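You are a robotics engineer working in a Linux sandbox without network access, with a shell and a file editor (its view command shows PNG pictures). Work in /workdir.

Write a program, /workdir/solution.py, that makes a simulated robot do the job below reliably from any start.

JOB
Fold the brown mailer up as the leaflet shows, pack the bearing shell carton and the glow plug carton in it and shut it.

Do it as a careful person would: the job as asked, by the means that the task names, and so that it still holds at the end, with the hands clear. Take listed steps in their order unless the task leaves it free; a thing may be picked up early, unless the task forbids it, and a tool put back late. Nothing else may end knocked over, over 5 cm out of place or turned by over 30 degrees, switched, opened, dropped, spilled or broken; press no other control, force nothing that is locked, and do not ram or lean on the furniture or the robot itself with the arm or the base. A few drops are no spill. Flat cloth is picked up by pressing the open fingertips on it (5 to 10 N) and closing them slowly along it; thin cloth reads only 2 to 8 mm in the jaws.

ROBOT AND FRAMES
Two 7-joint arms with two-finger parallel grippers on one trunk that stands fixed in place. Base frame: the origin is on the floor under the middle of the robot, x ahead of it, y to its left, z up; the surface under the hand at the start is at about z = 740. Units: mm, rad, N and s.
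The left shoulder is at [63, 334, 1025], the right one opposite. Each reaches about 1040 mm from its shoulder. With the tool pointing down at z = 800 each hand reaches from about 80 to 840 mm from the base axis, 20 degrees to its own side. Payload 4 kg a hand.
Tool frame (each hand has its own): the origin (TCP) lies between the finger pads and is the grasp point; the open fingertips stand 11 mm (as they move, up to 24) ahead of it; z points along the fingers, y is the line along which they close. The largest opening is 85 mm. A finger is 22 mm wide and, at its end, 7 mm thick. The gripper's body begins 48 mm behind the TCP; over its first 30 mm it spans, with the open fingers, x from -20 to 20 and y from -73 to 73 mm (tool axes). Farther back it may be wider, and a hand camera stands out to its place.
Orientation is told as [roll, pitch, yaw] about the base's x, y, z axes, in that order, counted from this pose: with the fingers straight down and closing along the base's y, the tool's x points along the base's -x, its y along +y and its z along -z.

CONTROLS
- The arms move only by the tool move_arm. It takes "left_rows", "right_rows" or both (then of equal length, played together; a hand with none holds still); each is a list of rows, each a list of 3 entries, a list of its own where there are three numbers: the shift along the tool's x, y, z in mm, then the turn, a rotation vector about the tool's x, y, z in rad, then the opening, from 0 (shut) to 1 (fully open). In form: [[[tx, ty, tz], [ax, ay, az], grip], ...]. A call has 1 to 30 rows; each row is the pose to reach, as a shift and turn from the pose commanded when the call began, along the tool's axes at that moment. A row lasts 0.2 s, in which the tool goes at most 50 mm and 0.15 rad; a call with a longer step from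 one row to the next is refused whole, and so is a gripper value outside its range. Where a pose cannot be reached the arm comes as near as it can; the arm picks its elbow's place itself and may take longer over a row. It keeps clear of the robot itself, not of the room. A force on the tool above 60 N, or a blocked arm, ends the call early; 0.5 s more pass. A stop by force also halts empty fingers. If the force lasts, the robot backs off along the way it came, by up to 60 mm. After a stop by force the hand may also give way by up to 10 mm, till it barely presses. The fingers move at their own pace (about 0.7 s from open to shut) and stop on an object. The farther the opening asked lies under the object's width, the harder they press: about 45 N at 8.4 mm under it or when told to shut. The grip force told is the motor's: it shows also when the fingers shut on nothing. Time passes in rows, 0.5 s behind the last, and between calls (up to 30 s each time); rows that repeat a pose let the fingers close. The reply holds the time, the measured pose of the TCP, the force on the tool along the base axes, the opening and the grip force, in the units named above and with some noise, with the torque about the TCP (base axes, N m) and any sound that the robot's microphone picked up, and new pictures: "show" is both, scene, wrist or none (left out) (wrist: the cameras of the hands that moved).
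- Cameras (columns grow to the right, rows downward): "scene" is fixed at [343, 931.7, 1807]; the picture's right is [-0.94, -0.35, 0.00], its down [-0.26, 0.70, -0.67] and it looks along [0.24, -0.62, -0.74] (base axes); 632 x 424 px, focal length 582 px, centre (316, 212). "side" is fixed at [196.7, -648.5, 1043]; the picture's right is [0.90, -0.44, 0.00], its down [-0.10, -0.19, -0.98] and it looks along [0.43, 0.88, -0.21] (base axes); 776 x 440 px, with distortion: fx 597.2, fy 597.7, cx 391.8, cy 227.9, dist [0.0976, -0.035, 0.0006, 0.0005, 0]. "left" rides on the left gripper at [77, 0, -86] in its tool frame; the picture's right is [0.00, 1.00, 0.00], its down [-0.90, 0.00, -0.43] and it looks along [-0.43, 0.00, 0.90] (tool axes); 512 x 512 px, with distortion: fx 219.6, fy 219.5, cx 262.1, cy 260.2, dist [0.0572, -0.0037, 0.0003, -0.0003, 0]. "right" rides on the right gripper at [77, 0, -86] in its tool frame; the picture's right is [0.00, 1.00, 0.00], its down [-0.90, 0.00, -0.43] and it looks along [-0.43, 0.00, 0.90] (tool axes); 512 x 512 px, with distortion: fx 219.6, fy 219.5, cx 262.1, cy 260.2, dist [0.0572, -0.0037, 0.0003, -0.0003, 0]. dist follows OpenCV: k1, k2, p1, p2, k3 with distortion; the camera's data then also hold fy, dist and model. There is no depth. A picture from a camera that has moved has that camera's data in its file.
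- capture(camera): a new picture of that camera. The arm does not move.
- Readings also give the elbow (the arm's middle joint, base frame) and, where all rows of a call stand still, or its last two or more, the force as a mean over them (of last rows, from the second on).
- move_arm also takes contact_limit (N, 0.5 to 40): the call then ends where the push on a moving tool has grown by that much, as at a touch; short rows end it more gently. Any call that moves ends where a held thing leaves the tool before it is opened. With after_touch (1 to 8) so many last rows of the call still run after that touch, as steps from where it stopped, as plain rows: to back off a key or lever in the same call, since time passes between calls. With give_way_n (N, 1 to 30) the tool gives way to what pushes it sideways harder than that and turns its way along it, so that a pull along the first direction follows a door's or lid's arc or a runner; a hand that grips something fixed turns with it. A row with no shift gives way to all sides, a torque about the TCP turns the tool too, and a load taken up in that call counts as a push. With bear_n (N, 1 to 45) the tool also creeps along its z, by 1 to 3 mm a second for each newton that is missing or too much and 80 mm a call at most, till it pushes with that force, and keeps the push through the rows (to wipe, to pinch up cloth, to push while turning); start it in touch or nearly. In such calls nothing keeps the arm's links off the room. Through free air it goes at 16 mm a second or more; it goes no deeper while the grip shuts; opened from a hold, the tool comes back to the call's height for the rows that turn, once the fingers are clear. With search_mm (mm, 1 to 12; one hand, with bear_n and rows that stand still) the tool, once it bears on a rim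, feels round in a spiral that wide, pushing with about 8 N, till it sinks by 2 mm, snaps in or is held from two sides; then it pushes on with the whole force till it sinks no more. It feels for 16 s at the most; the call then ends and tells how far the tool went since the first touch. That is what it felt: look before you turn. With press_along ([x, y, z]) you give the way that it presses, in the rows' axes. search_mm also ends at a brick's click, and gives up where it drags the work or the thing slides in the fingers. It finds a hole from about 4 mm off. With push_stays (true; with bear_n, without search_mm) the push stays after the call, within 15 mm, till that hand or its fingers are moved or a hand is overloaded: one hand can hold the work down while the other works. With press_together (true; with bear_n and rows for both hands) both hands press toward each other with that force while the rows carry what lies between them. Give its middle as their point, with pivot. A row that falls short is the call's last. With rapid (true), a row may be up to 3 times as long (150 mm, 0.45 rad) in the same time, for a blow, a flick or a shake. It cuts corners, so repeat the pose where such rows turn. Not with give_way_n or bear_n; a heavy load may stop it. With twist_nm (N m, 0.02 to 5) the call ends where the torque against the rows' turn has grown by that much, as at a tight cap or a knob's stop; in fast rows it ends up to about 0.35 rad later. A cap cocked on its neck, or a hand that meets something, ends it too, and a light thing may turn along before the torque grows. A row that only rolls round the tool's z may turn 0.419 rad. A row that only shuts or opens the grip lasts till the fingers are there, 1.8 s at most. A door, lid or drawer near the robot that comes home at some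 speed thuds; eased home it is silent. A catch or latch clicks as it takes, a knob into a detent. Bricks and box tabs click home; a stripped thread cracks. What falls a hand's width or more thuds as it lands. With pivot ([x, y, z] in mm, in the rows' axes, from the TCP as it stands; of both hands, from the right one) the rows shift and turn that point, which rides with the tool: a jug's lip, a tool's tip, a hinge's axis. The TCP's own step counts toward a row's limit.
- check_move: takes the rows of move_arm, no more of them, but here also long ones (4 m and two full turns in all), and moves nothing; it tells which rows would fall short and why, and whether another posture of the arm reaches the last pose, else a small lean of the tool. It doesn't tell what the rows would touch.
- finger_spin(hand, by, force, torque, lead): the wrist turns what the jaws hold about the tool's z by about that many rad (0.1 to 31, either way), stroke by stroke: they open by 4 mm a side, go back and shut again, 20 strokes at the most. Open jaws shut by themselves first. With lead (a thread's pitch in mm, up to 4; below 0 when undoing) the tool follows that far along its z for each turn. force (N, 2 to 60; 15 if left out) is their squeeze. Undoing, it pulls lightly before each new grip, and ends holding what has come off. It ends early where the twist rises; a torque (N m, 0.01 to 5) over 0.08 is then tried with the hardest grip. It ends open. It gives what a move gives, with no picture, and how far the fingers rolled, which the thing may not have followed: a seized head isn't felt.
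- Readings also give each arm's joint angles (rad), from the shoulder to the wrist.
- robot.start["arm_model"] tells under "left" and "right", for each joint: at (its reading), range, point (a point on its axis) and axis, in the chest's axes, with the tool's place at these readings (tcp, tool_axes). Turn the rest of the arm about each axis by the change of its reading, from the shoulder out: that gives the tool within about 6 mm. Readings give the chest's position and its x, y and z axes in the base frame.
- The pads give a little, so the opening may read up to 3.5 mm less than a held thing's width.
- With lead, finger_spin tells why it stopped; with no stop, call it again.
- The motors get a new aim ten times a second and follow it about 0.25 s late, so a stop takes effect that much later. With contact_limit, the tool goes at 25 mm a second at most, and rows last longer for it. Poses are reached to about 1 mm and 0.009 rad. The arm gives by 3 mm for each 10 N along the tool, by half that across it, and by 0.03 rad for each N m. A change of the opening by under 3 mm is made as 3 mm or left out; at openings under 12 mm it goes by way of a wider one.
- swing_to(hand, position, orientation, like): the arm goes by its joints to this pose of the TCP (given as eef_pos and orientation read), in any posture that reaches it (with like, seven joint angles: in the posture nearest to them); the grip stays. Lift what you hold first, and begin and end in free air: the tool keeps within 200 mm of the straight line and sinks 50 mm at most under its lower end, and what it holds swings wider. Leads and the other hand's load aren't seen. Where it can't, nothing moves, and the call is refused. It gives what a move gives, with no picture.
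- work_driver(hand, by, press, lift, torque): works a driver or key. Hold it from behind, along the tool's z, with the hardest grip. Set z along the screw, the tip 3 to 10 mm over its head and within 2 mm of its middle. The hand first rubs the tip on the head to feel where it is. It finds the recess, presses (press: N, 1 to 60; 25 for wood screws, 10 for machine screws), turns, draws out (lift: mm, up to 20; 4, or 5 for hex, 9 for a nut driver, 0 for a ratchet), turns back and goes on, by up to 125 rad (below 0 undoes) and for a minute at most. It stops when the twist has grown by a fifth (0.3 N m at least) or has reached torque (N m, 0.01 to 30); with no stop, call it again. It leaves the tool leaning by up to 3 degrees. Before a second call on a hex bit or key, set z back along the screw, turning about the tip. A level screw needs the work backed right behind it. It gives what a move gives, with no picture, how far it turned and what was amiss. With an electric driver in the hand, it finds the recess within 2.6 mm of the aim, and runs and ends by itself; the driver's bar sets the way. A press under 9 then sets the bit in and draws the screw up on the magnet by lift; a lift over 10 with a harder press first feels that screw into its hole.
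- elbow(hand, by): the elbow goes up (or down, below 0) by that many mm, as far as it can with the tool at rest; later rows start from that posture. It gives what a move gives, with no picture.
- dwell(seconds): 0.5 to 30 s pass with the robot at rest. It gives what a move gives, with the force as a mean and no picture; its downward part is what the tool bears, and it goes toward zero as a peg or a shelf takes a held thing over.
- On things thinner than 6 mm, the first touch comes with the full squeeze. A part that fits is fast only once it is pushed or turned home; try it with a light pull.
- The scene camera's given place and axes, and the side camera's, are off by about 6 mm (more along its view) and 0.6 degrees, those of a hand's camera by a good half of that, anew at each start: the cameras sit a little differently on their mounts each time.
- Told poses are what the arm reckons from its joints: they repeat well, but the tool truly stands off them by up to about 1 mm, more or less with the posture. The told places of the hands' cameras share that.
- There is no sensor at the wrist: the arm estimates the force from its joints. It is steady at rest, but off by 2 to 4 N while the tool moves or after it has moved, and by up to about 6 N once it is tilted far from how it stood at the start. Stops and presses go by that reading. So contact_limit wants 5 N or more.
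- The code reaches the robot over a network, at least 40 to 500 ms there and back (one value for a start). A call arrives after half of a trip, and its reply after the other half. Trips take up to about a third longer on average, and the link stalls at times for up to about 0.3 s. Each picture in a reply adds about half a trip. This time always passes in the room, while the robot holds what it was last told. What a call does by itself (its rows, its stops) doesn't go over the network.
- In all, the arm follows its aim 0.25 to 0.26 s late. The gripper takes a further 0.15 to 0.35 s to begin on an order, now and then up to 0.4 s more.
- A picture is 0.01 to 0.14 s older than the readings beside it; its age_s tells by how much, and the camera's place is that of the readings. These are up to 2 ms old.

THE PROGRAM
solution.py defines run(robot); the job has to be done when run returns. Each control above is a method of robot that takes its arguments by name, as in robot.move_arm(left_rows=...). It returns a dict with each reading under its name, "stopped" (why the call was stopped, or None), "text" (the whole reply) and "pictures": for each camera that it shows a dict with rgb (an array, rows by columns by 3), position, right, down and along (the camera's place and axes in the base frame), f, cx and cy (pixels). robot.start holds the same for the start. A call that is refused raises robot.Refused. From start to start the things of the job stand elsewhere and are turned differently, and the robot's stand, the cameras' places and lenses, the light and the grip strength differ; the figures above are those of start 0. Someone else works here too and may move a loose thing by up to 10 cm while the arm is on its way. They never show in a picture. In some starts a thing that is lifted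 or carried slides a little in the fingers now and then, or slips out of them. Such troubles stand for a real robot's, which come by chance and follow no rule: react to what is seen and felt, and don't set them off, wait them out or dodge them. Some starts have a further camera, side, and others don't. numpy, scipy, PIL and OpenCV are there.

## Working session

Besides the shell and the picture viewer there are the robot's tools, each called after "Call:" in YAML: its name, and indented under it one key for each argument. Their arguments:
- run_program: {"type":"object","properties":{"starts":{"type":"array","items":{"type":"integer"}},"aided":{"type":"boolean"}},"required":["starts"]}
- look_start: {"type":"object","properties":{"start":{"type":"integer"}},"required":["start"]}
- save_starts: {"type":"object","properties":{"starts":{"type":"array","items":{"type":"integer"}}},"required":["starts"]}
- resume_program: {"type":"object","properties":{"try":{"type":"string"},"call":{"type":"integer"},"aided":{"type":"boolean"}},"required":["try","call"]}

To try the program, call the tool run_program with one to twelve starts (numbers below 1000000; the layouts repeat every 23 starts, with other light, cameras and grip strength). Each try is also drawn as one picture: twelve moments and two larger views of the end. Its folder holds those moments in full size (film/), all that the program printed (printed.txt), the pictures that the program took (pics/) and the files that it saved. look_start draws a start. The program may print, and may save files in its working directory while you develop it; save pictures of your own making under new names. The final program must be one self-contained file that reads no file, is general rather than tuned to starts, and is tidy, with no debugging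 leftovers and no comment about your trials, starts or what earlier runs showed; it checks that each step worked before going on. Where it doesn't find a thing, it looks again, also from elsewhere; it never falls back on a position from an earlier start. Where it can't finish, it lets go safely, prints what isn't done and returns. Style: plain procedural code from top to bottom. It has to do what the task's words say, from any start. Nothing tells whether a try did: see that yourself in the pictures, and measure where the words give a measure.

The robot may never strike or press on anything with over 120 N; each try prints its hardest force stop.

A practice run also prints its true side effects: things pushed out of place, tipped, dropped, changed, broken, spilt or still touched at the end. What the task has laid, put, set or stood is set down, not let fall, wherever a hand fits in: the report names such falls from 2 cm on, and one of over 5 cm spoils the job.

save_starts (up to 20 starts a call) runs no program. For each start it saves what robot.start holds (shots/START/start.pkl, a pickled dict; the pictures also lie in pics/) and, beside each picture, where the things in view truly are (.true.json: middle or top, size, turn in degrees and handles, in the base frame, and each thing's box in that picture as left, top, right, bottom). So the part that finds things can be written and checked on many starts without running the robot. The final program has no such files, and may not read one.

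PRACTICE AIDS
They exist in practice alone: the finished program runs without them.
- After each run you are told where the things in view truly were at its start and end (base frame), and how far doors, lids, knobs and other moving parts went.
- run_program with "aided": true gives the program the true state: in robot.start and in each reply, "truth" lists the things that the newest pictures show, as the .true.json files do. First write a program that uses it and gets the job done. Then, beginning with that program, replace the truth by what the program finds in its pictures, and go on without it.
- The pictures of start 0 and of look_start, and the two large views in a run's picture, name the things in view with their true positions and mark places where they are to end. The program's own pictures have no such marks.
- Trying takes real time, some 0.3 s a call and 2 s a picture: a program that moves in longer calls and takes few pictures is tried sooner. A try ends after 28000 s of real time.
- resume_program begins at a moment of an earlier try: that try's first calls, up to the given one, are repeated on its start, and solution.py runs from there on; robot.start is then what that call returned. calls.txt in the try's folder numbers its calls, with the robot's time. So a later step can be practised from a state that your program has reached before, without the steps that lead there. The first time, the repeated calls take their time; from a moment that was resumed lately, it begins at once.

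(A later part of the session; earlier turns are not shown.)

```bash
cd /workdir && cat src/c_vision.py
```

```text
# ---------------------------------------------------------------- pictures

def colour_logs(rgb):
    logs = np.log(rgb + 4)
    return logs[..., 0] - logs[..., 1], logs[..., 1] - logs[..., 2]


def white_balance(picture):
    """Gains that take a camera's colour cast out, judged by the green of the table."""
    colours = np.stack(colour_logs(cv2.blur(picture['rgb'].astype(np.float32), (5, 5))[:300:2, ::2]), -1).reshape(-1, 2)
    table = np.array(TABLE_COLOUR)
    for radius in (0.11, 0.08, 0.06, 0.05, 0.04):
        near = np.linalg.norm(colours - table, axis=1) < radius
        table = np.median(colours[near], 0) if near.any() else table
    red, blue = TABLE_COLOUR - table
    return np.exp([red, 0, -blue]).astype(np.float32)


def ramp(value, zero, one):
    return np.clip((value - zero) / (one - zero), 0, 1)


def prepare(picture, hand):
    """A picture with maps of what is card, table and carton in it."""
    if hand + ' gains' not in state:
        state[hand + ' gains'] = white_balance(picture)
    rgb = cv2.GaussianBlur(picture['rgb'].astype(np.float32), (0, 0), 0.9) * state[hand + ' gains']
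    red, yellow = colour_logs(rgb)
    lit = ramp(rgb.max(2), 18, 40)
    card = ramp(red + yellow, 0.27, 0.4) * ramp(red, 0.02, 0.1) * ramp(yellow, 0.85, 0.7) * ramp(red - yellow, 0.2, 0.05) * lit
    table = ramp(red, -0.02, -0.06) * ramp(yellow, -0.02, 0.05) * lit
    return dict(picture, hand=hand, card=card, table=table, likely=card - table - 0.3 * (1 - card) * lit,
                signals=np.dstack([card, rgb @ np.float32([2, -1, -1]), rgb.mean(2) + 10]),
                blue=ramp(yellow, -0.12, -0.3) * lit, yellow=ramp(yellow, 0.62, 0.9) * ramp(red, 0.5, 0.4) * lit)


def camera_of(picture, mount=None):
    """Place and axes (rows) of the camera, corrected for how it sits on its mount."""
    mount = state[picture['hand'] + ' mount'] if mount is None else mount
    R = np.array([picture['right'], picture['down'], picture['along']])
    return picture['position'] + mount[:3] @ R, Rotation.from_rotvec(np.radians(mount[3:])).as_matrix() @ R


def project(picture, points, mount=None):
    """Pixels of points in the base frame; what is behind the camera or far aside lands outside of the picture."""
    position, R = camera_of(picture, mount)
    local = (points - position) @ R.T
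    x, y = (np.clip(local[..., k] / np.maximum(local[..., 2], 1), -2, 2) for k in (0, 1))
    k1, k2, p1, p2, k3 = picture.get('dist', np.zeros(5))
    r = x * x + y * y
    radial = 1 + r * (k1 + r * (k2 + r * k3))
    return np.stack([picture['cx'] + picture['f'] * (x * radial + 2 * p1 * x * y + p2 * (r + 2 * x * x)),
                     picture['cy'] + picture.get('fy', picture['f']) * (y * radial + 2 * p2 * x * y + p1 * (r + 2 * y * y))], -1)


def sample(image, pixels):
    """The image's values at pixels, given as rows of points; zero outside of it."""
    return cv2.remap(image, pixels.astype(np.float32), None, cv2.INTER_LINEAR)


# ---------------------------------------------------------------- seeing the mailer

def blank_map():
    """For each millimetre of the flat blank, the number of its panel, counted from 1."""
    numbers = np.zeros((520, 480), np.uint8)
    for number, panel in enumerate(PANELS.values(), 1):
        cv2.fillPoly(numbers, [np.int32((np.array(panel[3]) + MAP_ORIGIN) * 2)], number, shift=1)
    return numbers


def panel_at(flat):
    column, row = (np.clip(flat[..., k] + MAP_ORIGIN[k] + 0.5, 0, BLANK.shape[1 - k] - 1).astype(int) for k in (0, 1))
    return BLANK[row, column]


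def edge_table():
    """Short pieces of all cut edges and creases: panel numbers, flat middles and flat spans."""
    parents, pieces = [False] + [panel[0] for panel in PANELS.values()], []
    for number, (name, panel) in enumerate(PANELS.items()):
        outline = np.array(panel[3], float)
        for a, b in zip(outline, np.roll(outline, -1, 0)):
            n = round(np.linalg.norm(b - a) / 9)
            across = 1.5 * unit(b - a)[::-1] * [1, -1]
            for middle in (a + (b - a) * (k + 0.5) / n for k in range(n)):
                if name not in (parents[panel_at(middle + across)], parents[panel_at(middle - across)]):
                    pieces.append((number, [*middle, 1.5], [*(b - a) / n, 0]))
    return [np.array(column) for column in zip(*pieces)]


BLANK = blank_map()
EDGE_PANEL, EDGE_MIDDLE, EDGE_SPAN = edge_table()


def placed_panels(frame, angles):
    """Rotations and shifts that take the panels of the flat blank to their places in the base frame."""
    R, t = map(np.array, zip(*list(fold(angles).values())[1:]))
    return frame[1] @ R, t @ frame[1].T + frame[0]


def on_panels(panels, numbers, flat):
    return np.einsum('nij,nj->ni', panels[0][numbers], flat) + panels[1][numbers]


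def first_hit(panels, origin, targets):
    """For rays from origin through targets, the first panel met and how far it is (1 is at the target)."""
    start, ways = np.einsum('pji,pj->pi', panels[0], origin - panels[1]), (targets - origin) @ panels[0]
    far = (1.5 - start[:, None, 2]) / (ways[..., 2] + 1e-9)
    hit = panel_at(start[:, None, :2] + far[..., None] * ways[..., :2]) == np.arange(1, len(start) + 1)[:, None]
    far = np.where(hit & (far > 0), far, np.inf)
    return far.argmin(0), far.min(0)


def visible_edges(picture, panels):
    """The edge pieces that the picture should show, with normals that point to their far side."""
    origin = camera_of(picture)[0]
    middle = on_panels(panels, EDGE_PANEL, EDGE_MIDDLE)
    span, face = np.einsum('nij,nj->ni', panels[0][EDGE_PANEL], EDGE_SPAN), panels[0][EDGE_PANEL, :, 2]
    distance = np.linalg.norm(middle - origin, axis=1)
    across = np.cross(span, middle - origin)
    across /= np.linalg.norm(across, axis=1, keepdims=True)
    aside = across * (1.5 + 1.5 * distance[:, None] / picture['f'])
    panel, far = (part.reshape(3, -1) for part in first_hit(panels, origin, np.vstack([middle, middle + aside, middle - aside])))
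    far = np.minimum(far * distance, 5000) - distance
    way = np.where(far[1] > far[2], 1, -1)[:, None]
    facing = np.abs((face * (middle - origin)).sum(1)) / distance
    outline = far[1:].max(0) > 3000
    step = outline | (np.abs(far[1] - far[2]) * facing > 12)
    bent = np.abs((panels[0][panel[1], :, 2] * panels[0][panel[2], :, 2]).sum(1)) < 0.9
    flat = EDGE_MIDDLE + 1.5 * UP * way * step[:, None] * np.sign((face * across).sum(1, keepdims=True))
    middle = on_panels(panels, EDGE_PANEL, flat)
    pixels, ends, beside = project(picture, np.array([middle, middle + span, middle + way * across]))
    length = np.linalg.norm(ends - pixels, axis=1) + 1e-6
    normal = (ends - pixels)[:, ::-1] * [1, -1] / length[:, None]
    normal *= np.sign(((beside - pixels) * normal).sum(1, keepdims=True))
    shown = ((far[0] > -5) & (far[1:].min(0) < 3000) & (step | bent)
             & (pixels.min(1) > 6) & (pixels.max(1) < len(picture['rgb']) - 6))
    return dict(panel=EDGE_PANEL[shown], flat=flat[shown], pixels=pixels[shown], normal=normal[shown],
                length=np.minimum(length[shown], 12), outline=outline[shown])


def edge_strength(picture, edges, offsets):
    """How strongly the picture shows each edge piece at these offsets along its normal; about 1 is a clear edge."""
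    def signals(shift):
        pixels = edges['pixels'][:, None] + edges['normal'][:, None] * (offsets[:, None] + shift)
        lengthwise = (edges['normal'][:, ::-1] * [1, -1] * edges['length'][:, None] / 3)[:, None]
        return np.moveaxis(sum(sample(picture['signals'], pixels + k * lengthwise) for k in (-1, 0, 1)) / 3, -1, 0)

    inner, near, far, outer = signals(-3), signals(-1.2), signals(1.2), signals(3)
    bright = np.maximum(near[2], far[2]) + 1
    return np.where(edges['outline'][:, None], inner[0] * (1 - 0.7 * outer[0]) * (near[1] - far[1]) / bright / 0.25,
                    np.maximum(inner[0], outer[0]) * np.abs(near[2] - far[2]) / bright / 0.2)


def silhouette(picture, panels):
    mask = np.zeros(picture['card'].shape, np.uint8)
    corners = project(picture, on_panels(panels, CORNER_PANEL, CORNERS))
    for number in range(len(PANELS)):
        cv2.fillPoly(mask, [np.int32(corners[CORNER_PANEL == number] * 8)], 1, shift=3)
    return mask


def agreement(picture, frame, angles):
    """How well a folded blank explains the picture: edges that are there, and card where it should be."""
    panels = placed_panels(frame, angles)
    edges = visible_edges(picture, panels)
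    covered = float(picture['likely'][silhouette(picture, panels) > 0].sum())
    if not len(edges['pixels']):
        return covered / 8
    strength = np.clip(edge_strength(picture, edges, np.array([-1.0, 0, 1])).max(1), 0, 1)
    return covered / 8 + (strength - np.where(edges['outline'], 0.35, 0.15)) @ edges['length']


def match_edges(picture, panels, reach):
    """The visible edge pieces, each with the pixel where the picture shows it and a weight."""
    edges = visible_edges(picture, panels)
    if not len(edges['pixels']):
        return dict(edges, found=edges['pixels'], weight=edges['length'], strength=edges['length'])
    offsets = np.linspace(-reach, reach, 6 * reach + 1)
    strength = edge_strength(picture, edges, offsets)
    best = (strength * (1 - 0.3 * (offsets / reach) ** 2)).argmax(1)
    peak = np.clip(strength[np.arange(len(best)), best], 0, 1)
    return dict(edges, found=edges['pixels'] + edges['normal'] * offsets[best, None], strength=peak,
                weight=ramp(peak, 0.3, 0.8) * np.sqrt(edges['length'] / 5) * np.where(edges['outline'], 1, 0.6))


def edge_misses(picture, edges, panels, mount=None):
    pixels = project(picture, on_panels(panels, edges['panel'], edges['flat']), mount)
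    return ((pixels - edges['found']) * edges['normal']).sum(1) * edges['weight']


def soft(misses):
    """Residuals whose squares grow only slowly for outliers."""
    return np.sign(misses) * np.sqrt(np.log1p(misses ** 2))


def moved(frame, x, y, yaw):
    return frame[0] + [x, y, 0], turn(UP, yaw) @ frame[1]


def moved_by(frame):
    """How far the corners of the base lie from where they were believed to be."""
    return np.linalg.norm(frame[0] - state['mailer'][0]) + 120 * np.linalg.norm(frame[1][:, 0] - along(EX))


def refine(picture, frame, angles, loose):
    """Fit the place, and each hinge within about the degrees that loose allows it, to the edges."""
    def model(v):
        return moved(frame, *v[:3]), {**angles, **{name: angles[name] + by for name, by in zip(loose, v[3:])}}

    v, leeway = np.zeros(3 + len(loose)), np.array([15, 15, 8, *loose.values()])
    for reach in (7, 4, 2):
        edges = match_edges(picture, placed_panels(*model(v)), reach)
        v = least_squares(lambda v: np.hstack([soft(edge_misses(picture, edges, placed_panels(*model(v))) * 3 / reach),
                                               2 * v / leeway]), v, max_nfev=6).x
    return model(v)


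def support(picture, frame, angles):
    """The share of the outline that is seen where it should be, and the share of the inside that is bare table."""
    panels = placed_panels(frame, angles)
    edges, inside = match_edges(picture, panels, 2), cv2.erode(silhouette(picture, panels), np.ones((5, 5))) > 0
    length = edges['length'] * edges['outline']
    return (edges['strength'] > 0.5) @ length / (length.sum() + 30), picture['table'][inside].sum() / (inside.sum() + 1)


def rough_places(pictures, angles, frames, count):
    """Of many frames, the few distinct ones that lay the most card on card."""
    panels = placed_panels((np.zeros(3), np.eye(3)), angles)
    spots = on_panels(panels, EDGE_PANEL[::5], 0.88 * EDGE_MIDDLE[::5] + 0.12 * PANEL_MIDDLE[EDGE_PANEL[::5]])
    points = np.array([spots @ R.T + p for p, R in frames])
    rating = sum(sample(cv2.blur(picture['likely'], (7, 7)), project(picture, points)).sum(1) for picture in pictures)
    best = []
    for _ in range(count):
        best.append(frames[rating.argmax()])
        rating[np.linalg.norm(points - points[rating.argmax()], axis=2).mean(1) < 25] = -np.inf
    return best


def frames_round(frame, mm, mm_step, degrees, degree_step):
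    shifts = np.arange(-mm, mm + 1, mm_step)
    turns = [turn(UP, yaw) @ frame[1] for yaw in np.arange(-degrees, degrees + 1, degree_step)]
    return [(frame[0] + [x, y, 0], R) for x in shifts for y in shifts for R in turns]


def scan_hinges(picture, frame, angles, names):
    """Try each of these hinges through its range and keep a new angle where the picture clearly speaks for it."""
    angles = dict(angles)
    for name in names:
        tries = np.r_[angles[name], np.arange(-28, 125, 4)]
        rating = np.array([agreement(picture, frame, {**angles, name: angle}) for angle in tries])
        angles[name] = tries[(rating - np.minimum(2 * np.abs(tries - angles[name]), 60)).argmax()]
    return angles


def calibrate(pictures):
    """From several views of the flat blank: its place, and how each camera sits on its mount."""
    frame, angles, v = state['mailer'], state['angles'], np.zeros(15)
    leeway = np.array([50, 50, 20] + [3, 3, 8, 0.35, 0.35, 0.35] * 2)

    def mount(v, hand):
        return v[3:9] if hand == 'left' else v[9:]

    def misses(v):
        panels = placed_panels(moved(frame, *v[:3]), angles)
        return np.hstack([soft(edge_misses(picture, edges, panels, mount(v, picture['hand'])) * 4 / reach)
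                          for picture, edges in zip(pictures, found)] + [2 * v / leeway])

    for reach in (12, 8, 4, 2, 2):
        found = [match_edges(picture, placed_panels(state['mailer'], angles), reach) for picture in pictures]
        v = least_squares(misses, v, x_scale=leeway, max_nfev=12).x
        state.update({hand + ' mount': mount(v, hand) for hand in SIDE}, mailer=moved(frame, *v[:3]))


def is_seen(picture, frame, angles):
    outline, bare = support(picture, frame, angles)
    return outline > 0.5 and bare < 0.03


def loose_hinges():
    """By how many degrees the hinges may have changed since the last look."""
    return {**{name: 4 for name in ('front', 'back', 'lid', 'flap') if state['angles'][name] > 8 or name == 'lid'},
            **{name: 15 for name in state['expected']}}


def fit_mailer(picture):
    """Place and folds that suit the picture best: moved or not, and with the last folds made, half made or not made."""
    def rated(frame, angles, bonus):
        frame, angles = refine(picture, frame, angles, loose_hinges())
        return agreement(picture, frame, angles) + bonus + 60 * (moved_by(frame) < 8), frame, angles, bonus

    old, fits = state['angles'], []
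    for part in (1, 0.5, 0) if state['expected'] else (1,):
        angles = {**old, **{name: old[name] + part * (new - old[name]) for name, new in state['expected'].items()}}
        frames = [state['mailer'], *rough_places([picture], angles, frames_round(state['mailer'], 120, 20, 40, 10), 3)]
        frames = [rough_places([picture], angles, frames_round(frame, 18, 6, 6, 3), 1)[0] for frame in frames]
        fits += [rated(frame, angles, 60 * (part == 1)) for frame in (state['mailer'], *frames)]
    for mm in (20, 8):
        _, frame, angles, bonus = max(fits, key=lambda fit: fit[0])
        fits += [rated(moved(frame, x, y, 0), angles, bonus) for x, y in ((mm, 0), (-mm, 0), (0, mm), (0, -mm))]
    _, frame, angles, _ = max(fits, key=lambda fit: fit[0])
    return refine(picture, frame, scan_hinges(picture, frame, angles, state['expected']), loose_hinges())


# ---------------------------------------------------------------- seeing the table and the cartons

PLAN = np.stack(np.meshgrid(np.arange(100, 1000, 2.0), np.arange(-800, 800, 2.0)), -1)


def from_above(picture, what, z):
    """One of the picture's maps, laid onto a plan of the level at that height."""
    return sample(picture[what], project(picture, np.dstack([PLAN, np.full(PLAN.shape[:2], z)])))


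def carton_tops(picture, colour, size):
    """Patches of that colour that may be the top of such a box, each with how much speaks against it."""
    top = (from_above(picture, colour, state['table'] + size[2]) > 0.5).astype(np.uint8)
    for outline in cv2.findContours(cv2.morphologyEx(top, cv2.MORPH_CLOSE, np.ones((5, 5))),
                                    cv2.RETR_EXTERNAL, cv2.CHAIN_APPROX_NONE)[0]:
        points = PLAN[outline[:, 0, 1], outline[:, 0, 0]].astype(np.float32)
        centre, sides, yaw = cv2.minAreaRect(points)
        if cv2.contourArea(points) > 0.65 * sides[0] * sides[1]:
            yaw += 90 * (sides[1] > sides[0])
            ways = turn(UP, yaw)[:2, :2]
            sight = np.array([*centre, state['table']]) - camera_of(picture)[0]
            walls = sight[:2] @ ways * size[2] / -sight[2]          # how wide its walls show beside the top
            excess = np.sort(sides)[::-1] + 2 - size[:2]
            shown = np.clip(excess, 0, np.abs(walls))
            yield (np.abs((excess - shown) / [25, 12]).max() + 0.3 * np.linalg.norm(walls) / size[2],
                   dict(centre=centre + ways @ (shown * np.sign(walls) / 2), yaw=yaw, size=size))


def find_carton(pictures, name):
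    """Centre, turn and size of a carton that lies flat or stands on its edge; None if it is not seen."""
    length, width, height = CARTONS[name]['size']
    tops = [(doubt + unlikely, carton) for picture in pictures
            for size, unlikely in (((length, width, height), 0), ((length, height, width), 0.4))
            for doubt, carton in carton_tops(picture, CARTONS[name]['colour'], size)]
    return min([(1, None), *tops], key=lambda top: top[0])[1]
```

```bash
cd /workdir && cat dev/x.py dev/off.py dev/o6.py dev/o7.py dev/o8.py dev/o9.py dev/pics.py lg mk
```

```text
# ---------------------------------------------------------------- experiment aids
LOG=open('log.txt','w'); T={}; CNT=[0]
def log(*a): print(*a,file=LOG,flush=True)
STD=('t:','left_','right_','chest ','left joints allow','right joints allow')
class Spy:
    def __init__(s,r): s.r=r; s.start=r.start; s.Refused=r.Refused; s.note(r.start,'start',{'hand':'both'}); CNT[0]=0
    def note(s,r,n,k):
        CNT[0]+=1
        for t in r.get('truth') or []: t['seen']=CNT[0]; T[t['name'].replace('brown mailer ','')]=t
        hs=[h for h in('left','right') if h+'_rows' in k or k.get('hand') in(h,'both') or n=='dwell']
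        if hs: state['dev hands']=hs
        txt='|'.join(l for l in r['text'].split('\n') if not l.startswith(STD) and not l.startswith('stops so far'))[:260]
        log(f"#{CNT[0]} {n} t={r.get('t')}",{a:(len(b) if 'rows' in a else np.round(b,2).tolist() if isinstance(b,list) else b) for a,b in k.items() if a not in('position','orientation')},txt)
        if 'out of reach' in txt or 'heard' in txt or 'leant' in txt or 'passed its limit' in txt or 'block' in txt: log('NOTE',CNT[0],txt[:130])
        if n=='swing_to':
            log('rating',state.get('rating'))
            if state.get('rating',1)<.1: log('NOTE rating',CNT[0],k['hand'],round(state['rating'],2))
        for h in hs:
            if 't' in r:
                p=np.array(r[h+'_eef_pos']); R=Rotation.from_euler('xyz',r[h+'_orientation']).as_matrix()@TOOL_DOWN
                tp=p+R[:,2]*reach_of_tips(min(1,r[h+'_finger_gap']/85)); f=np.array(r[h+'_force'])
                if 'mailer' in state: tp=to_mailer(tp); f=state['mailer'][1].T@f
                log('    ',h[0],'tip',tp.round(1).tolist(),'F',f.round(1).tolist(),'gap',r[h+'_finger_gap'],'q',np.round(r[h+'_joint angles'],2).tolist())
        return r
    def __getattr__(s,n):
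        f=getattr(s.r,n)
        return lambda **k: s.note(f(**k),n,k)
def setbox(x,y,a): state['mailer']=(np.array([x,y,740.]),turn(UP,a))
def dev_begin(robot,box=None,**angles):
    state['robot']=Spy(robot); state['last']=robot.start; state['angles']={'front':86,'back':88,'lid':2,'flap':0,**angles}
    for h in SIDE: state[h+' grip']=min(1,robot.start[h+'_finger_gap']/85) if robot.start[h+'_finger_gap']>6 else 0; state[h+' aim']=pose_of(h)
    if box: setbox(*box)
def snap(*cams):
    n=CNT[0]
    for c in cams or ('scene',): state['robot'].capture(camera=c)
    return {k:t for k,t in T.items() if t['seen']>n}
NAMES={'front wall':'front','back wall':'back','lid':'lid','tuck flap':'flap'}
for _s,_n in HAND.items(): NAMES.update({f'{_n} {a}':(b,_s) for a,b in (('front ear',)*2,('back ear',)*2,('outer wall','outer'),('wall top','top'),('inner wall','inner'),('lid wing','wing'))})
def true_look(*cams):
    t=snap(*cams); m=T['brown mailer']; setbox(*m['centre'][:2],m['yaw']+90)
    for k,v in t.items():
        if k in NAMES: state['angles'][NAMES[k]]=v['now']
def short(k): return ''.join(w[0] for w in k.split())
SAID={}
def say(what,*cams):
    hs=state.get('dev hands',[]); t=snap(*cams); m=t.get('brown mailer'); out=[]
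    for k,v in sorted(t.items()):
        if 'now' in v and abs(v['now']-SAID.get(k,0))>1.5: out.append(f"{short(k)}={v['now']:.0f}"); SAID[k]=v['now']
    print(what,f'#{CNT[0]}',' '.join(out),f"| {m['centre'][0]:.0f} {m['centre'][1]:.0f} {m['yaw']+90:.0f} t{m['tilt']}" if m else '',*[f"{h[0]}{force_on(h).round().astype(int).tolist()} g{state['last'][h+'_finger_gap']}" for h in hs])
# offline planner harness: a fake robot that only follows the arm's joints
import traceback,pickle,sys,glob,json
src=''.join(open(f).read() for f in sorted(glob.glob('/workdir/src/[a-y]_*.py')))+open('/workdir/dev/x.py').read().replace("open('log.txt','w')","open('/dev/null','w')")
exec(src)
exec(open('/workdir/dev/clear.py').read())
def say(*a): pass
def truth(n):
    T={}
    for f in glob.glob(f'/workdir/shots/{n}/pics/*.true.json'):
        for t in json.load(open(f))['things']: T[t['name']]=t
    return T
def why(hand,q):
    low,high=np.array(state['robot'].start['arm_model'][hand]['range']).T
    pts=chain(hand,q)[2]; links=along_links(pts)
    other=HAND[-SIDE[hand]]; ol=along_links(chain(other,np.array([state['last'][other+'_joint angles']]))[2])[0]
    m=np.minimum(q-low,high-q).min(0); d={f'q{j+1}':m[j] for j in range(7)}
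    d['sing']=np.abs(q[:,5]).min()+.15; d['apart']=(np.linalg.norm(links[:,:,None]-ol,axis=3).min()-110)/200
    d['elbow']=(pts[:,3,2].min()-980)/200; d['mast']=(np.hypot(links[...,0]+20,links[...,1]).min()-100)/200
    return d
class Fake:
    def __init__(s,n):
        s.start=pickle.load(open(f'/workdir/shots/{n}/start.pkl','rb')); s.r=dict(s.start); s.r['stopped']=None; s.r['text']=''; s.worst={}
    def put(s,h,pose,q):
        s.r[h+'_eef_pos']=pose[0]; s.r[h+'_orientation']=Rotation.from_matrix(pose[1]@TOOL_DOWN).as_euler('xyz'); s.r[h+'_joint angles']=q
    def swing_to(s,hand,position,orientation,like):
        s.put(hand,(np.array(position),Rotation.from_euler('xyz',orientation).as_matrix()@TOOL_DOWN),np.array(like)); return s.r
    def dwell(s,**k): return s.r
    def move_arm(s,**k):
        s.r['stopped']=None
        for h in SIDE:
            if h+'_rows' not in k: continue
            p,R=pose_of(h); q=np.array([s.r[h+'_joint angles']]); tr=[]; err=0
            for t,a,g in k[h+'_rows']:
                pose=(p+R@t,R@Rotation.from_rotvec(a).as_matrix()); q,e,_=follow(h,q,pose,4); tr.append(q[0]); err=max(err,e[0])
            s.put(h,pose,q[0]); s.r[h+'_finger_gap']=max(3,85*g); d=why(h,np.array(tr)); d['miss']=.5-err/3
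            st='>'.join(f.name for f in traceback.extract_stack() if f.name not in('play','play_hands','move','move_arm','rep','one','move_freely','<module>') and 'multiprocessing' not in f.filename)[-34:]
            for a,b in d.items(): s.worst[h[0]+a+' '+st]=min(s.worst.get(h[0]+a+' '+st,9),b)
        if 'contact_limit' in k: s.r['stopped']='touch'
        return s.r
def load_start(n):
    state.clear(); state['robot']=f=Fake(n); state['last']=f.r; state['table']=740; state['angles']={'front':0,'back':0,'lid':0,'flap':0}
    for h in SIDE: state[h+' grip']=1; state[h+' aim']=pose_of(h)
    for h in SIDE:
        r=rest_pose(h,axes(-UP,EX)); q=postures_for(h,r); f.put(h,r,q[np.abs(q[:,2]+.6*SIDE[h]).argmin()])
def rep(name,f,*a):
    w=state['robot'].worst; w.clear(); f(*a); k=min((k for k in w if 'go_to_rest' not in k or 'miss' in k),key=w.get)
    return f'{name}:{w[k]:.2f}'+(f'({k})' if w[k]<.12 else '')
EDGE={1:210,6:310,14:310,15:310,16:310,18:460,3:410,10:410,11:410,20:410,21:410,17:410}
# dry run of the whole program on the fake robot, with stubbed sight: catches coding errors and reach problems
exec(open('/workdir/dev/off.py').read())
def one(n):
    load_start(n); T=truth(n); m=T['brown mailer']; edge=EDGE.get(n,360); f=state['robot']; f.Refused=KeyboardInterrupt; f.start=f.r
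    def survey():
        state.update(surveyed=True,ahead=np.interp(edge,[210,260,360,460],[380,430,430,515]),spots={s:np.array([np.clip(480,edge+100,edge+150),s*460]) for s in(1,-1)}); setbox(*m['centre'][:2],m['yaw']+90)
        for k in CARTONS: state[k]=dict(centre=np.array(T[k]['centre'][:2]),yaw=T[k]['yaw'],size=CARTONS[k]['size'])
    def fit(p): return state['mailer'],{**state['angles'],**state['expected']}
    def see(name,p): state[name].pop('astray',0); state[name]['yaw']=math.degrees(math.atan2(*pose_of(p[0])[1][1::-1,0])); return True
    globals().update(survey=survey,fit_mailer=fit,is_seen=lambda *a:True,support=lambda *a:(1,0),take_picture=lambda h:h,see_carton=see,holds=lambda *a:True,pinches=lambda h:True)
    old=f.move_arm
    def mv(**k):
        r=old(**k); state['clicks']=2
        if k.get('contact_limit') in (10,8,25): r['stopped']=None
        return r
    f.move_arm=mv; run(f); w=f.worst
    return n,[(k,round(v,2)) for k,v in sorted(w.items(),key=lambda x:x[1]) if v<.08 and ('go_to_rest' not in k or 'miss' in k)][:5]
import multiprocessing as mp
with mp.Pool(2,maxtasksperchild=1) as p:
    for r in p.imap(one,map(int,sys.argv[1:])): print(r)
# reach and chart clearance of the side jobs over work places
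exec(open('/workdir/dev/off.py').read())
PTS=[]
_why=why
def why(hand,q):
    tcp,R,pts,_=chain(hand,q); k=np.linspace(0,1,6)[:,None]
    P=np.concatenate([along_links(pts),(tcp-60*R[:,:,2])[:,None]*(1-k)+pts[:,None,6]*k,(tcp+R@[60,0,-95])[:,None],(tcp+R@[45,0,-170])[:,None]],1).reshape(-1,3); PTS.append(P)
    return _why(hand,q)
def gap(P,edge,yend):
    z=P[:,2]-740; return np.sqrt(np.maximum(0,edge+290+55*np.clip(z/265,0,1)-P[:,0])**2+np.maximum(0,P[:,1]-yend)**2+np.maximum(0,z-265)**2).min()-50
def one(c):
    s=-1; load_start(0); f=state['robot']; place=(np.array([c[0],c[1],740.]),turn(UP,c[2])); state.update(holder=0,packed=[],locked=[],expected={},mailer=place,angles={**dict.fromkeys(HINGES,0.),'front':85,'back':77})
    globals().update(look_at_mailer=lambda *a:0,check_place=lambda *a:0,place_for=lambda s:place,pinches=lambda h:True); old=f.move_arm
    def mv(**k):
        r=old(**k); state['clicks']=2
        if k.get('contact_limit') in (10,8,25): r['stopped']=None
        return r
    f.move_arm=mv; out=[]; G=[]
    for name,op,a in (('h',hold_at,(-s,place)),('be',fold_ear,(1,s)),('fe',fold_ear,(-1,s)),('si',fold_side,(s,)),('fl',crease_flap,(s,)),('w',fold_wing,(s,))):
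        if name=='fl': state['angles']['back']=88
        PTS.clear(); w=f.worst; w.clear(); op(*a); k=min((k for k in w if 'go_to_rest' not in k or 'miss' in k),key=w.get); out.append((w[k],name+':'+k.split()[0])); G.append((name,np.vstack(PTS)))
    return f"{c} {min(out)[0]:.2f} {min(out)[1]:9}"+' '.join('%4.0f%-2s'%min((gap(P,e,y),n) for n,P in G) for e,y in((210,-290),(210,-190),(310,-190),(360,-190),(410,-190)))
import multiprocessing as mp
with mp.Pool(2,maxtasksperchild=1) as p:
    for r in p.imap(one,eval(sys.argv[1])): print(r)
# reach and chart clearance of the side jobs over work places
exec(open('/workdir/dev/off.py').read())
PTS=[]
_why=why
def why(hand,q):
    tcp,R,pts,_=chain(hand,q); k=np.linspace(0,1,6)[:,None]
    P=np.concatenate([along_links(pts),(tcp-60*R[:,:,2])[:,None]*(1-k)+pts[:,None,6]*k,(tcp+R@[60,0,-95])[:,None],(tcp+R@[45,0,-170])[:,None]],1).reshape(-1,3); PTS.append(P)
    return _why(hand,q)
def gap(P,edge,yend):
    z=P[:,2]-740; return np.sqrt(np.maximum(0,edge+290+55*np.clip(z/265,0,1)-P[:,0])**2+np.maximum(0,P[:,1]-yend)**2+np.maximum(0,z-265)**2).min()-50
def one(c):
    s=-1; load_start(0); f=state['robot']; place=(np.array([c[0],c[1],740.]),turn(UP,c[2])); state.update(holder=0,packed=[],locked=[],expected={},mailer=place,angles={**dict.fromkeys(HINGES,0.),'front':85,'back':77})
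    globals().update(look_at_mailer=lambda *a:0,check_place=lambda *a:0,place_for=lambda s:place,pinches=lambda h:True); old=f.move_arm
    def mv(**k):
        r=old(**k); state['clicks']=2
        if k.get('contact_limit') in (10,8,25): r['stopped']=None
        return r
    f.move_arm=mv; out=[]; G=[]
    for name,op,a in (('h',hold_at,(-s,place)),('be',fold_ear,(1,s)),('fe',fold_ear,(-1,s)),('si',fold_side,(s,)),('fl',crease_flap,(s,)),('w',fold_wing,(s,))):
        if name=='fl': state['angles']['back']=88
        PTS.clear(); w=f.worst; w.clear(); op(*a); k=min((k for k in w if 'go_to_rest' not in k or 'miss' in k),key=w.get); out.append((w[k],name+':'+k.split()[0])); G.append((name,np.vstack(PTS)))
    return c,out,{(e,y):[gap(P,e,y) for n,P in G] for e in(210,260,310,360,410) for y in(-290,-190)}
    return f"{c} {min(out)[0]:.2f} {min(out)[1]:9}"+' '.join('%4.0f%-2s'%min((gap(P,e,y),n) for n,P in G) for e,y in((210,-290),(210,-190),(310,-190),(360,-190),(410,-190)))
import multiprocessing as mp
with mp.Pool(2,maxtasksperchild=1) as p:
    pickle.dump(p.map(one,eval(sys.argv[1]),1),open('/tmp/places.pkl','wb'))
import pickle,numpy as np
R=pickle.load(open('/tmp/places.pkl','rb'))
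for key in R[0][2]:
    for name,ops,ymax in (('ears',(0,1,2),140),('side',(0,3),140),('all3',(0,1,2,3),140),('wing',(0,5),300)):
        L=sorted(((min(min(o[i][0] for i in ops),min(g[key][i] for i in ops)/300),c,min(o[i] for i in ops),min(g[key][i] for i in ops)) for c,o,g in R if c[1]<=ymax),reverse=True)
        print(key,name,*[f'| {c} {o[0]:.2f}{o[1]} {g:.0f}' for v,c,o,g in L[:3]])
import sys,glob,cv2,numpy as np
# pics.py run/name ... : montage of saved pictures (prefix match)
ims=[]
for a in sys.argv[1:]:
    r,n=a.split('/'); f=sorted(glob.glob(f'/workdir/runs/{r}/pics/{n}*.png'))[0]; im=cv2.imread(f)
    im=im[:424] if im.shape[0]>440 else im; im=cv2.copyMakeBorder(im[:424,:632],0,0,0,max(0,632-im.shape[1]),0); cv2.putText(im,a,(4,16),0,.55,(255,255,255),1); ims.append(im)
while len(ims)%2: ims.append(ims[0]*0)
cv2.imwrite('/workdir/pics/a.png',np.vstack([np.hstack(ims[i:i+2]) for i in range(0,len(ims),2)]))
#!/bin/bash
# lg run from to
python - "$@" <<'P'
import sys,re,glob
f=sorted(glob.glob(f'/workdir/runs/{sys.argv[1]}/log.txt'))[0]; a=int(sys.argv[2]); b=int(sys.argv[3]); on=False; out=''
for l in open(f):
    l=l.rstrip()
    if l.startswith('#'):
        n=int(l[1:].split()[0]); on=a<=n<=b and 'capture' not in l
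        if on:
            l=re.sub(r"'press_along': \[[^\]]*\]|'like': \[[^\]]*\]|move_arm |t=\S+ |['{}]|_rows|the force on the tool changed.*",'',l); out+='\n'+l[:150]
    elif on: out+=' '+(l.strip() if len(sys.argv)>4 else re.sub(r' q \[.*','',l.strip()))
print(out)
P
#!/bin/bash
cd /workdir; cat src/[a-y]_*.py dev/x.py "$@" > solution.py && python -m py_compile solution.py && echo ok
```

```bash
cd /workdir && ls runs/043_start18 && grep -v '^#' runs/043_start18/log.txt | grep -E '^(FIT|STEP|NOTE|TROUBLE|BEGIN)' | tail -60 | cut -c1-200
```

```text
calls.txt
film
film.png
log.txt
pics
printed.txt
shots.pkl
solution.py
state_0.pkl
state_111.pkl
state_148.pkl
state_169.pkl
state_184.pkl
state_222.pkl
state_237.pkl
state_275.pkl
state_330.pkl
state_371.pkl
state_38.pkl
state_397.pkl
state_429.pkl
state_446.pkl
state_486.pkl
state_530.pkl
state_565.pkl
state_57.pkl
state_600.pkl
state_76.pkl
STEP fold_ear 1 -1 #222 ba=77 beR=84 |514 25 14
BEGIN fold_ear -1 -1 222
FIT 22 picture_from err [-0.5, 1.7, -0.7] sup [0.87, 0.0] moved 1 beL84/77
STEP fold_ear -1 -1 #237 beR=79 feR=84 |514 25 14
BEGIN fold_side -1 237
NOTE rating 238 right 0.03
NOTE 257 heard: click, click
FIT 23 picture_from err [-1.1, 2.0, -0.0] sup [0.85, 0.0] moved 5 iR97/92 beL84/77
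STEP fold_side -1 #275 ba=88 beR=90 feR=90 iR=92 oR=90 tR=88 |517 27 14
BEGIN fold_side 1 275
FIT 24 picture_from err [-1.8, 1.8, 0.1] sup [0.87, 0.0] moved 2 beL84/77
FIT 25 check_place err [-4.2, -0.8, 0.8] sup [0.74, 0.0] moved 5 li-7/-1
FIT 26 picture_from err [-0.0, -2.0, 0.4] sup [0.87, 0.0] moved 5 beL84/77
NOTE rating 299 left 0.02
NOTE 317 heard: click, click
FIT 27 picture_from err [-2.3, -3.9, -0.0] sup [0.85, 0.0] moved 8 
STEP fold_side 1 #330 beL=90 feL=90 iL=90 oL=90 tL=89 |520 -30 -15
BEGIN pack bear 330
FIT 28 picture_from err [-2.0, -1.8, -0.1] sup [0.77, 0.0] moved 1 
FIT 29 picture_from err [-2.5, 1.5, -0.2] sup [0.94, 0.0] moved 4 
FIT 31 check_place err [-0.9, -4.1, 0.2] sup [0.49, 0.01] moved 7 
STEP pack bear #371  |516 2 0
BEGIN pack glow 371
FIT 34 check_place err [0.8, 5.2, -0.1] sup [0.58, 0.01] moved 5 
STEP pack glow #397  |516 5 0
BEGIN crease_flap -1 397
FIT 36 check_place err [-2.6, 1.8, -0.2] sup [0.43, 0.0] moved 3 
FIT 37 picture_from err [-0.6, 1.6, -0.6] sup [0.85, 0.0] moved 4 
FIT 38 picture_from err [-0.5, 2.0, -0.5] sup [0.76, 0.0] moved 1 
STEP crease_flap -1 #429 fl=57 |514 26 14
BEGIN fold_wing -1 429
FIT 39 picture_from err [-1.4, 1.5, -0.2] sup [0.73, 0.0] moved 2 
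STEP fold_wing -1 #446 ba=91 wR=95 |514 27 14
BEGIN fold_wing 1 446
FIT 40 picture_from err [-2.1, 1.8, 0.1] sup [0.8, 0.0] moved 1 
FIT 41 check_place err [-2.1, 0.5, -0.5] sup [0.74, 0.0] moved 3 
FIT 42 picture_from err [0.1, -2.2, 0.3] sup [0.75, 0.0] moved 5 
FIT 43 picture_from err [-0.7, -1.0, 0.1] sup [0.74, 0.0] moved 2 
STEP fold_wing 1 #486 wL=94 |514 -26 -14
BEGIN shut_lid 1 486
FIT 44 picture_from err [-2.4, 1.2, 0.3] sup [0.89, 0.0] moved 3 
FIT 45 check_place err [-1.2, -2.4, 0.1] sup [0.53, 0.0] moved 4 
FIT 46 picture_from err [-1.7, -0.7, -0.2] sup [0.76, 0.0] moved 3 
FIT 47 picture_from err [-1.1, -1.6, 0.3] sup [0.83, 0.0] moved 8 
STEP shut_lid 1 #530 li=36 fl=60 |510 -24 -12
BEGIN shut_lid 1 530
FIT 48 check_place err [-1.9, -1.5, 0.3] sup [0.76, 0.0] moved 1 
FIT 49 picture_from err [-1.1, -1.8, 0.5] sup [0.82, 0.0] moved 1 
FIT 50 picture_from err [-1.2, -2.3, -0.2] sup [0.82, 0.0] moved 5 
STEP shut_lid 1 #565  |508 -22 -10
BEGIN shut_lid 1 565
FIT 51 check_place err [-2.0, -2.0, -0.1] sup [0.79, 0.0] moved 1 
FIT 52 picture_from err [-1.2, -2.0, -0.1] sup [0.8, 0.0] moved 1 
FIT 53 picture_from err [-0.9, -1.1, -0.2] sup [0.83, 0.0] moved 4 
STEP shut_lid 1 #600  |506 -22 -9
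BEGIN shut_lid 1 600
FIT 54 check_place err [-1.1, -1.2, -0.1] sup [0.81, 0.0] moved 0 
FIT 55 picture_from err [-0.8, -1.0, 0.0] sup [0.83, 0.0] moved 1 
FIT 56 picture_from err [-1.5, -1.2, 0.1] sup [0.83, 0.0] moved 4 
STEP shut_lid 1 #635  |505 -21 -8
```

```bash
cd /workdir && ./lg 043_start18 500 530; echo; echo ---- start 20; grep -n 'BEGIN shut_lid' runs/043_start20/log.txt runs/043_start0/log.txt runs/043_start3/log.txt; ls runs/043_start18/pics | tail -12
```

```text
#501 right: 2 r tip [-0.7, -108.0, 79.8] F [0.9, -1.8, -0.7] gap 85.2
#502 right: 4, contact_limit: 6 stopped in row 4 (right hand):  r tip [0.3, -109.2, 69.0] F [0.2, -2.5, -0.8] gap 85.2
#503 right: 7, bear_n: np.float64(29.2), push_stays: True,  r tip [0.6, -107.6, 68.3] F [-4.5, -8.7, 28.8] gap 85.5
#504 right: 5, bear_n: np.float64(29.2), push_stays: True,  r tip [0.3, -107.6, 68.3] F [-1.6, -3.0, 28.8] gap 85.5
#505 swing_to hand: left,  rating 0.4471754373615924 l tip [-158.7, 106.2, 429.5] F [0.2, 0.7, -1.2] gap 85.2
#506 left: 5 l tip [-17.0, 147.9, 341.4] F [-0.5, -0.7, -1.9] gap 85.2
#507 dwell seconds: 0.5 l tip [-17.3, 148.4, 342.2] F [-0.7, -0.8, -1.7] gap 85.2 r tip [0.4, -107.7, 68.3] F [-1.7, -3.1, 28.8] gap 85.5
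#509 left: 5 l tip [-156.0, 107.2, 428.8] F [-1.3, -1.0, -2.8] gap 85.2 FIT 46 picture_from err [-1.7, -0.7, -0.2] sup [0.76, 0.0] moved 3
#510 swing_to hand: left,  rating 0.2856100583678611 l tip [-105.0, 289.5, 380.7] F [-1.8, -0.8, -0.6] gap 85.2
#511 left: 9 l tip [60.9, -8.4, 318.6] F [-1.1, -0.1, -1.9] gap 60.5
#512 left: 3 l tip [60.1, -11.3, 238.2] F [-0.7, -0.8, -3.0] gap 60.5
#513 left: 4 l tip [60.3, -10.5, 218.6] F [-0.3, -0.2, 0.1] gap 60.5
#514 left: 30 l tip [-21.5, -10.7, 115.2] F [-1.2, -0.1, 3.1] gap 62.0
#515 left: 10 l tip [-24.8, -11.2, 97.6] F [-3.3, 2.9, 23.3] gap 65.5
#516 left: 6 l tip [-32.4, -10.7, 96.7] F [13.7, 0.2, 20.5] gap 64.8
#517 left: 8, contact_limit: 25 stopped in row 7 (left hand):  l tip [-31.2, -10.7, 97.8] F [-0.1, 0.4, 6.6] gap 60.8
#518 dwell seconds: 4 l tip [-31.3, -10.7, 97.8] F [-0.3, 0.8, 6.4] gap 61.2 r tip [-0.9, -106.7, 67.1] F [-3.0, -2.9, 28.0] gap 86.5
#519 left: 3 stopped in row 3 (left hand): the held thing left the tool; the commanded pose is now the measured one l tip [-32.5, -10.8, 123.7] F [-1.1, 0.6, 0.4] gap 59.2
#520 left: 4 l tip [-32.1, -10.7, 223.9] F [-2.1, -0.3, -1.9] gap 58.8
#521 left: 9 l tip [-129.6, 289.6, 367.6] F [-0.0, 0.1, -0.3] gap 58.8
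#522 right: 1 r tip [-1.7, -109.5, 76.3] F [-0.8, -0.2, -2.1] gap 85.2
#523 right: 5 r tip [-0.9, -149.8, 177.8] F [1.0, -0.4, -0.9] gap 85.2
#524 right: 6 r tip [-40.2, -182.5, 389.3] F [1.4, -1.2, -2.9] gap 85.2
#525 swing_to hand: left,  rating 0.4429265379016183 l tip [-159.8, 101.7, 422.0] F [0.5, 1.4, 0.0] gap 58.8
#526 left: 5 l tip [-18.5, 147.5, 342.5] F [0.2, -1.5, -1.9] gap 85.2
#527 dwell seconds: 0.5 l tip [-18.5, 147.5, 342.6] F [0.0, -1.3, -1.9] gap 85.2 r tip [-40.4, -182.0, 389.0] F [0.7, -0.1, -2.8] gap 85.2
#529 left: 5 l tip [-161.5, 105.2, 429.4] F [-1.4, 0.3, -0.2] gap 85.2 FIT 47 picture_from err [-1.1, -1.6, 0.3] sup [0.83, 0.0] moved 8

---- start 20
runs/043_start20/log.txt:1044:BEGIN shut_lid 1 462
runs/043_start0/log.txt:1083:BEGIN shut_lid 1 480
runs/043_start3/log.txt:1084:BEGIN shut_lid 1 481
651_left.json
651_left.png
653_scene.json
653_scene.png
658_right.json
658_right.png
666_left.json
666_left.png
686_left.json
686_left.png
689_scene.json
689_scene.png
```

```bash
cd /workdir && for s in 0 1 3 6 12 13 18 20; do echo "== $s"; grep -E '^(NOTE|TROUBLE)' runs/043_start$s/log.txt | grep -v 'click' | cut -c1-170; done
```

```text
== 0
NOTE rating 113 right 0.05
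NOTE rating 195 left 0.06
NOTE rating 280 right 0.06
== 1
NOTE rating 39 right 0.08
TROUBLE set_aside bear Trouble('the right hand was stopped on its way') Traceback (most recent call last):
== 3
NOTE rating 195 left 0.06
NOTE rating 280 right 0.06
== 6
TROUBLE set_aside bear Trouble('the right hand was stopped on its way') Traceback (most recent call last):
NOTE rating 101 right 0.09
NOTE rating 183 left 0.06
NOTE 198 stopped in row 10 (right hand): the force on the tool passed its limit at 60 N (the readings are from after the stop); the command
TROUBLE fold_ear 1 -1 Trouble('the right hand was stopped on its way') Traceback (most recent call last):
NOTE rating 214 left 0.08
NOTE 229 stopped in row 10 (right hand): the force on the tool passed its limit at 60 N (the readings are from after the stop); the command
TROUBLE fold_ear 1 -1 Trouble('the right hand was stopped on its way') Traceback (most recent call last):
NOTE rating 245 left 0.08
NOTE 260 stopped in row 10 (right hand): the force on the tool passed its limit at 60 N (the readings are from after the stop); the command
TROUBLE fold_ear 1 -1 Trouble('the right hand was stopped on its way') Traceback (most recent call last):
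NOTE rating 276 left 0.08
NOTE 292 the right wrist leant on something, up to 22 N|stopped in row 5 (right hand): the arm was blocked; the commanded pose is now the m
TROUBLE fold_ear 1 -1 Trouble('the right hand was stopped on its way') Traceback (most recent call last):
NOTE rating 308 left 0.08
== 12
NOTE rating 66 right 0.04
NOTE rating 93 right 0.07
NOTE rating 175 left 0.06
NOTE 190 stopped in row 10 (right hand): the force on the tool passed its limit at 60 N (the readings are from after the stop); the command
TROUBLE fold_ear 1 -1 Trouble('the right hand was stopped on its way') Traceback (most recent call last):
NOTE rating 206 left 0.07
NOTE rating 297 right 0.06
NOTE rating 409 left 0.05
NOTE 443 the right forearm leant on something, up to 67 N|hardest press of base, trunk or arm so far: 65 N|stopped in row 7 (right hand): t
TROUBLE fold_wing -1 Trouble('the right hand was stopped on its way') Traceback (most recent call last):
NOTE 445 the right forearm leant on something, up to 9 N|hardest press of base, trunk or arm so far: 65 N
NOTE rating 459 left 0.05
NOTE 475 the right forearm leant on something, up to 69 N|hardest press of base, trunk or arm so far: 65 N|stopped in row 5 (right hand): t
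TROUBLE fold_wing -1 Trouble('the right hand was stopped on its way') Traceback (most recent call last):
NOTE 477 the right forearm leant on something, up to 5 N|hardest press of base, trunk or arm so far: 65 N
NOTE rating 491 left 0.05
NOTE 507 the right forearm leant on something, up to 16 N|hardest press of base, trunk or arm so far: 65 N
NOTE rating 531 right 0.05
== 13
NOTE rating 113 right 0.07
NOTE rating 196 left 0.06
NOTE rating 281 right 0.06
NOTE rating 394 left 0.05
NOTE rating 452 right 0.05
== 18
NOTE rating 85 right 0.06
NOTE rating 112 right 0.07
NOTE rating 127 left 0.08
NOTE rating 238 right 0.03
NOTE rating 299 left 0.02
== 20
NOTE rating 176 left 0.06
NOTE rating 261 right 0.06
```

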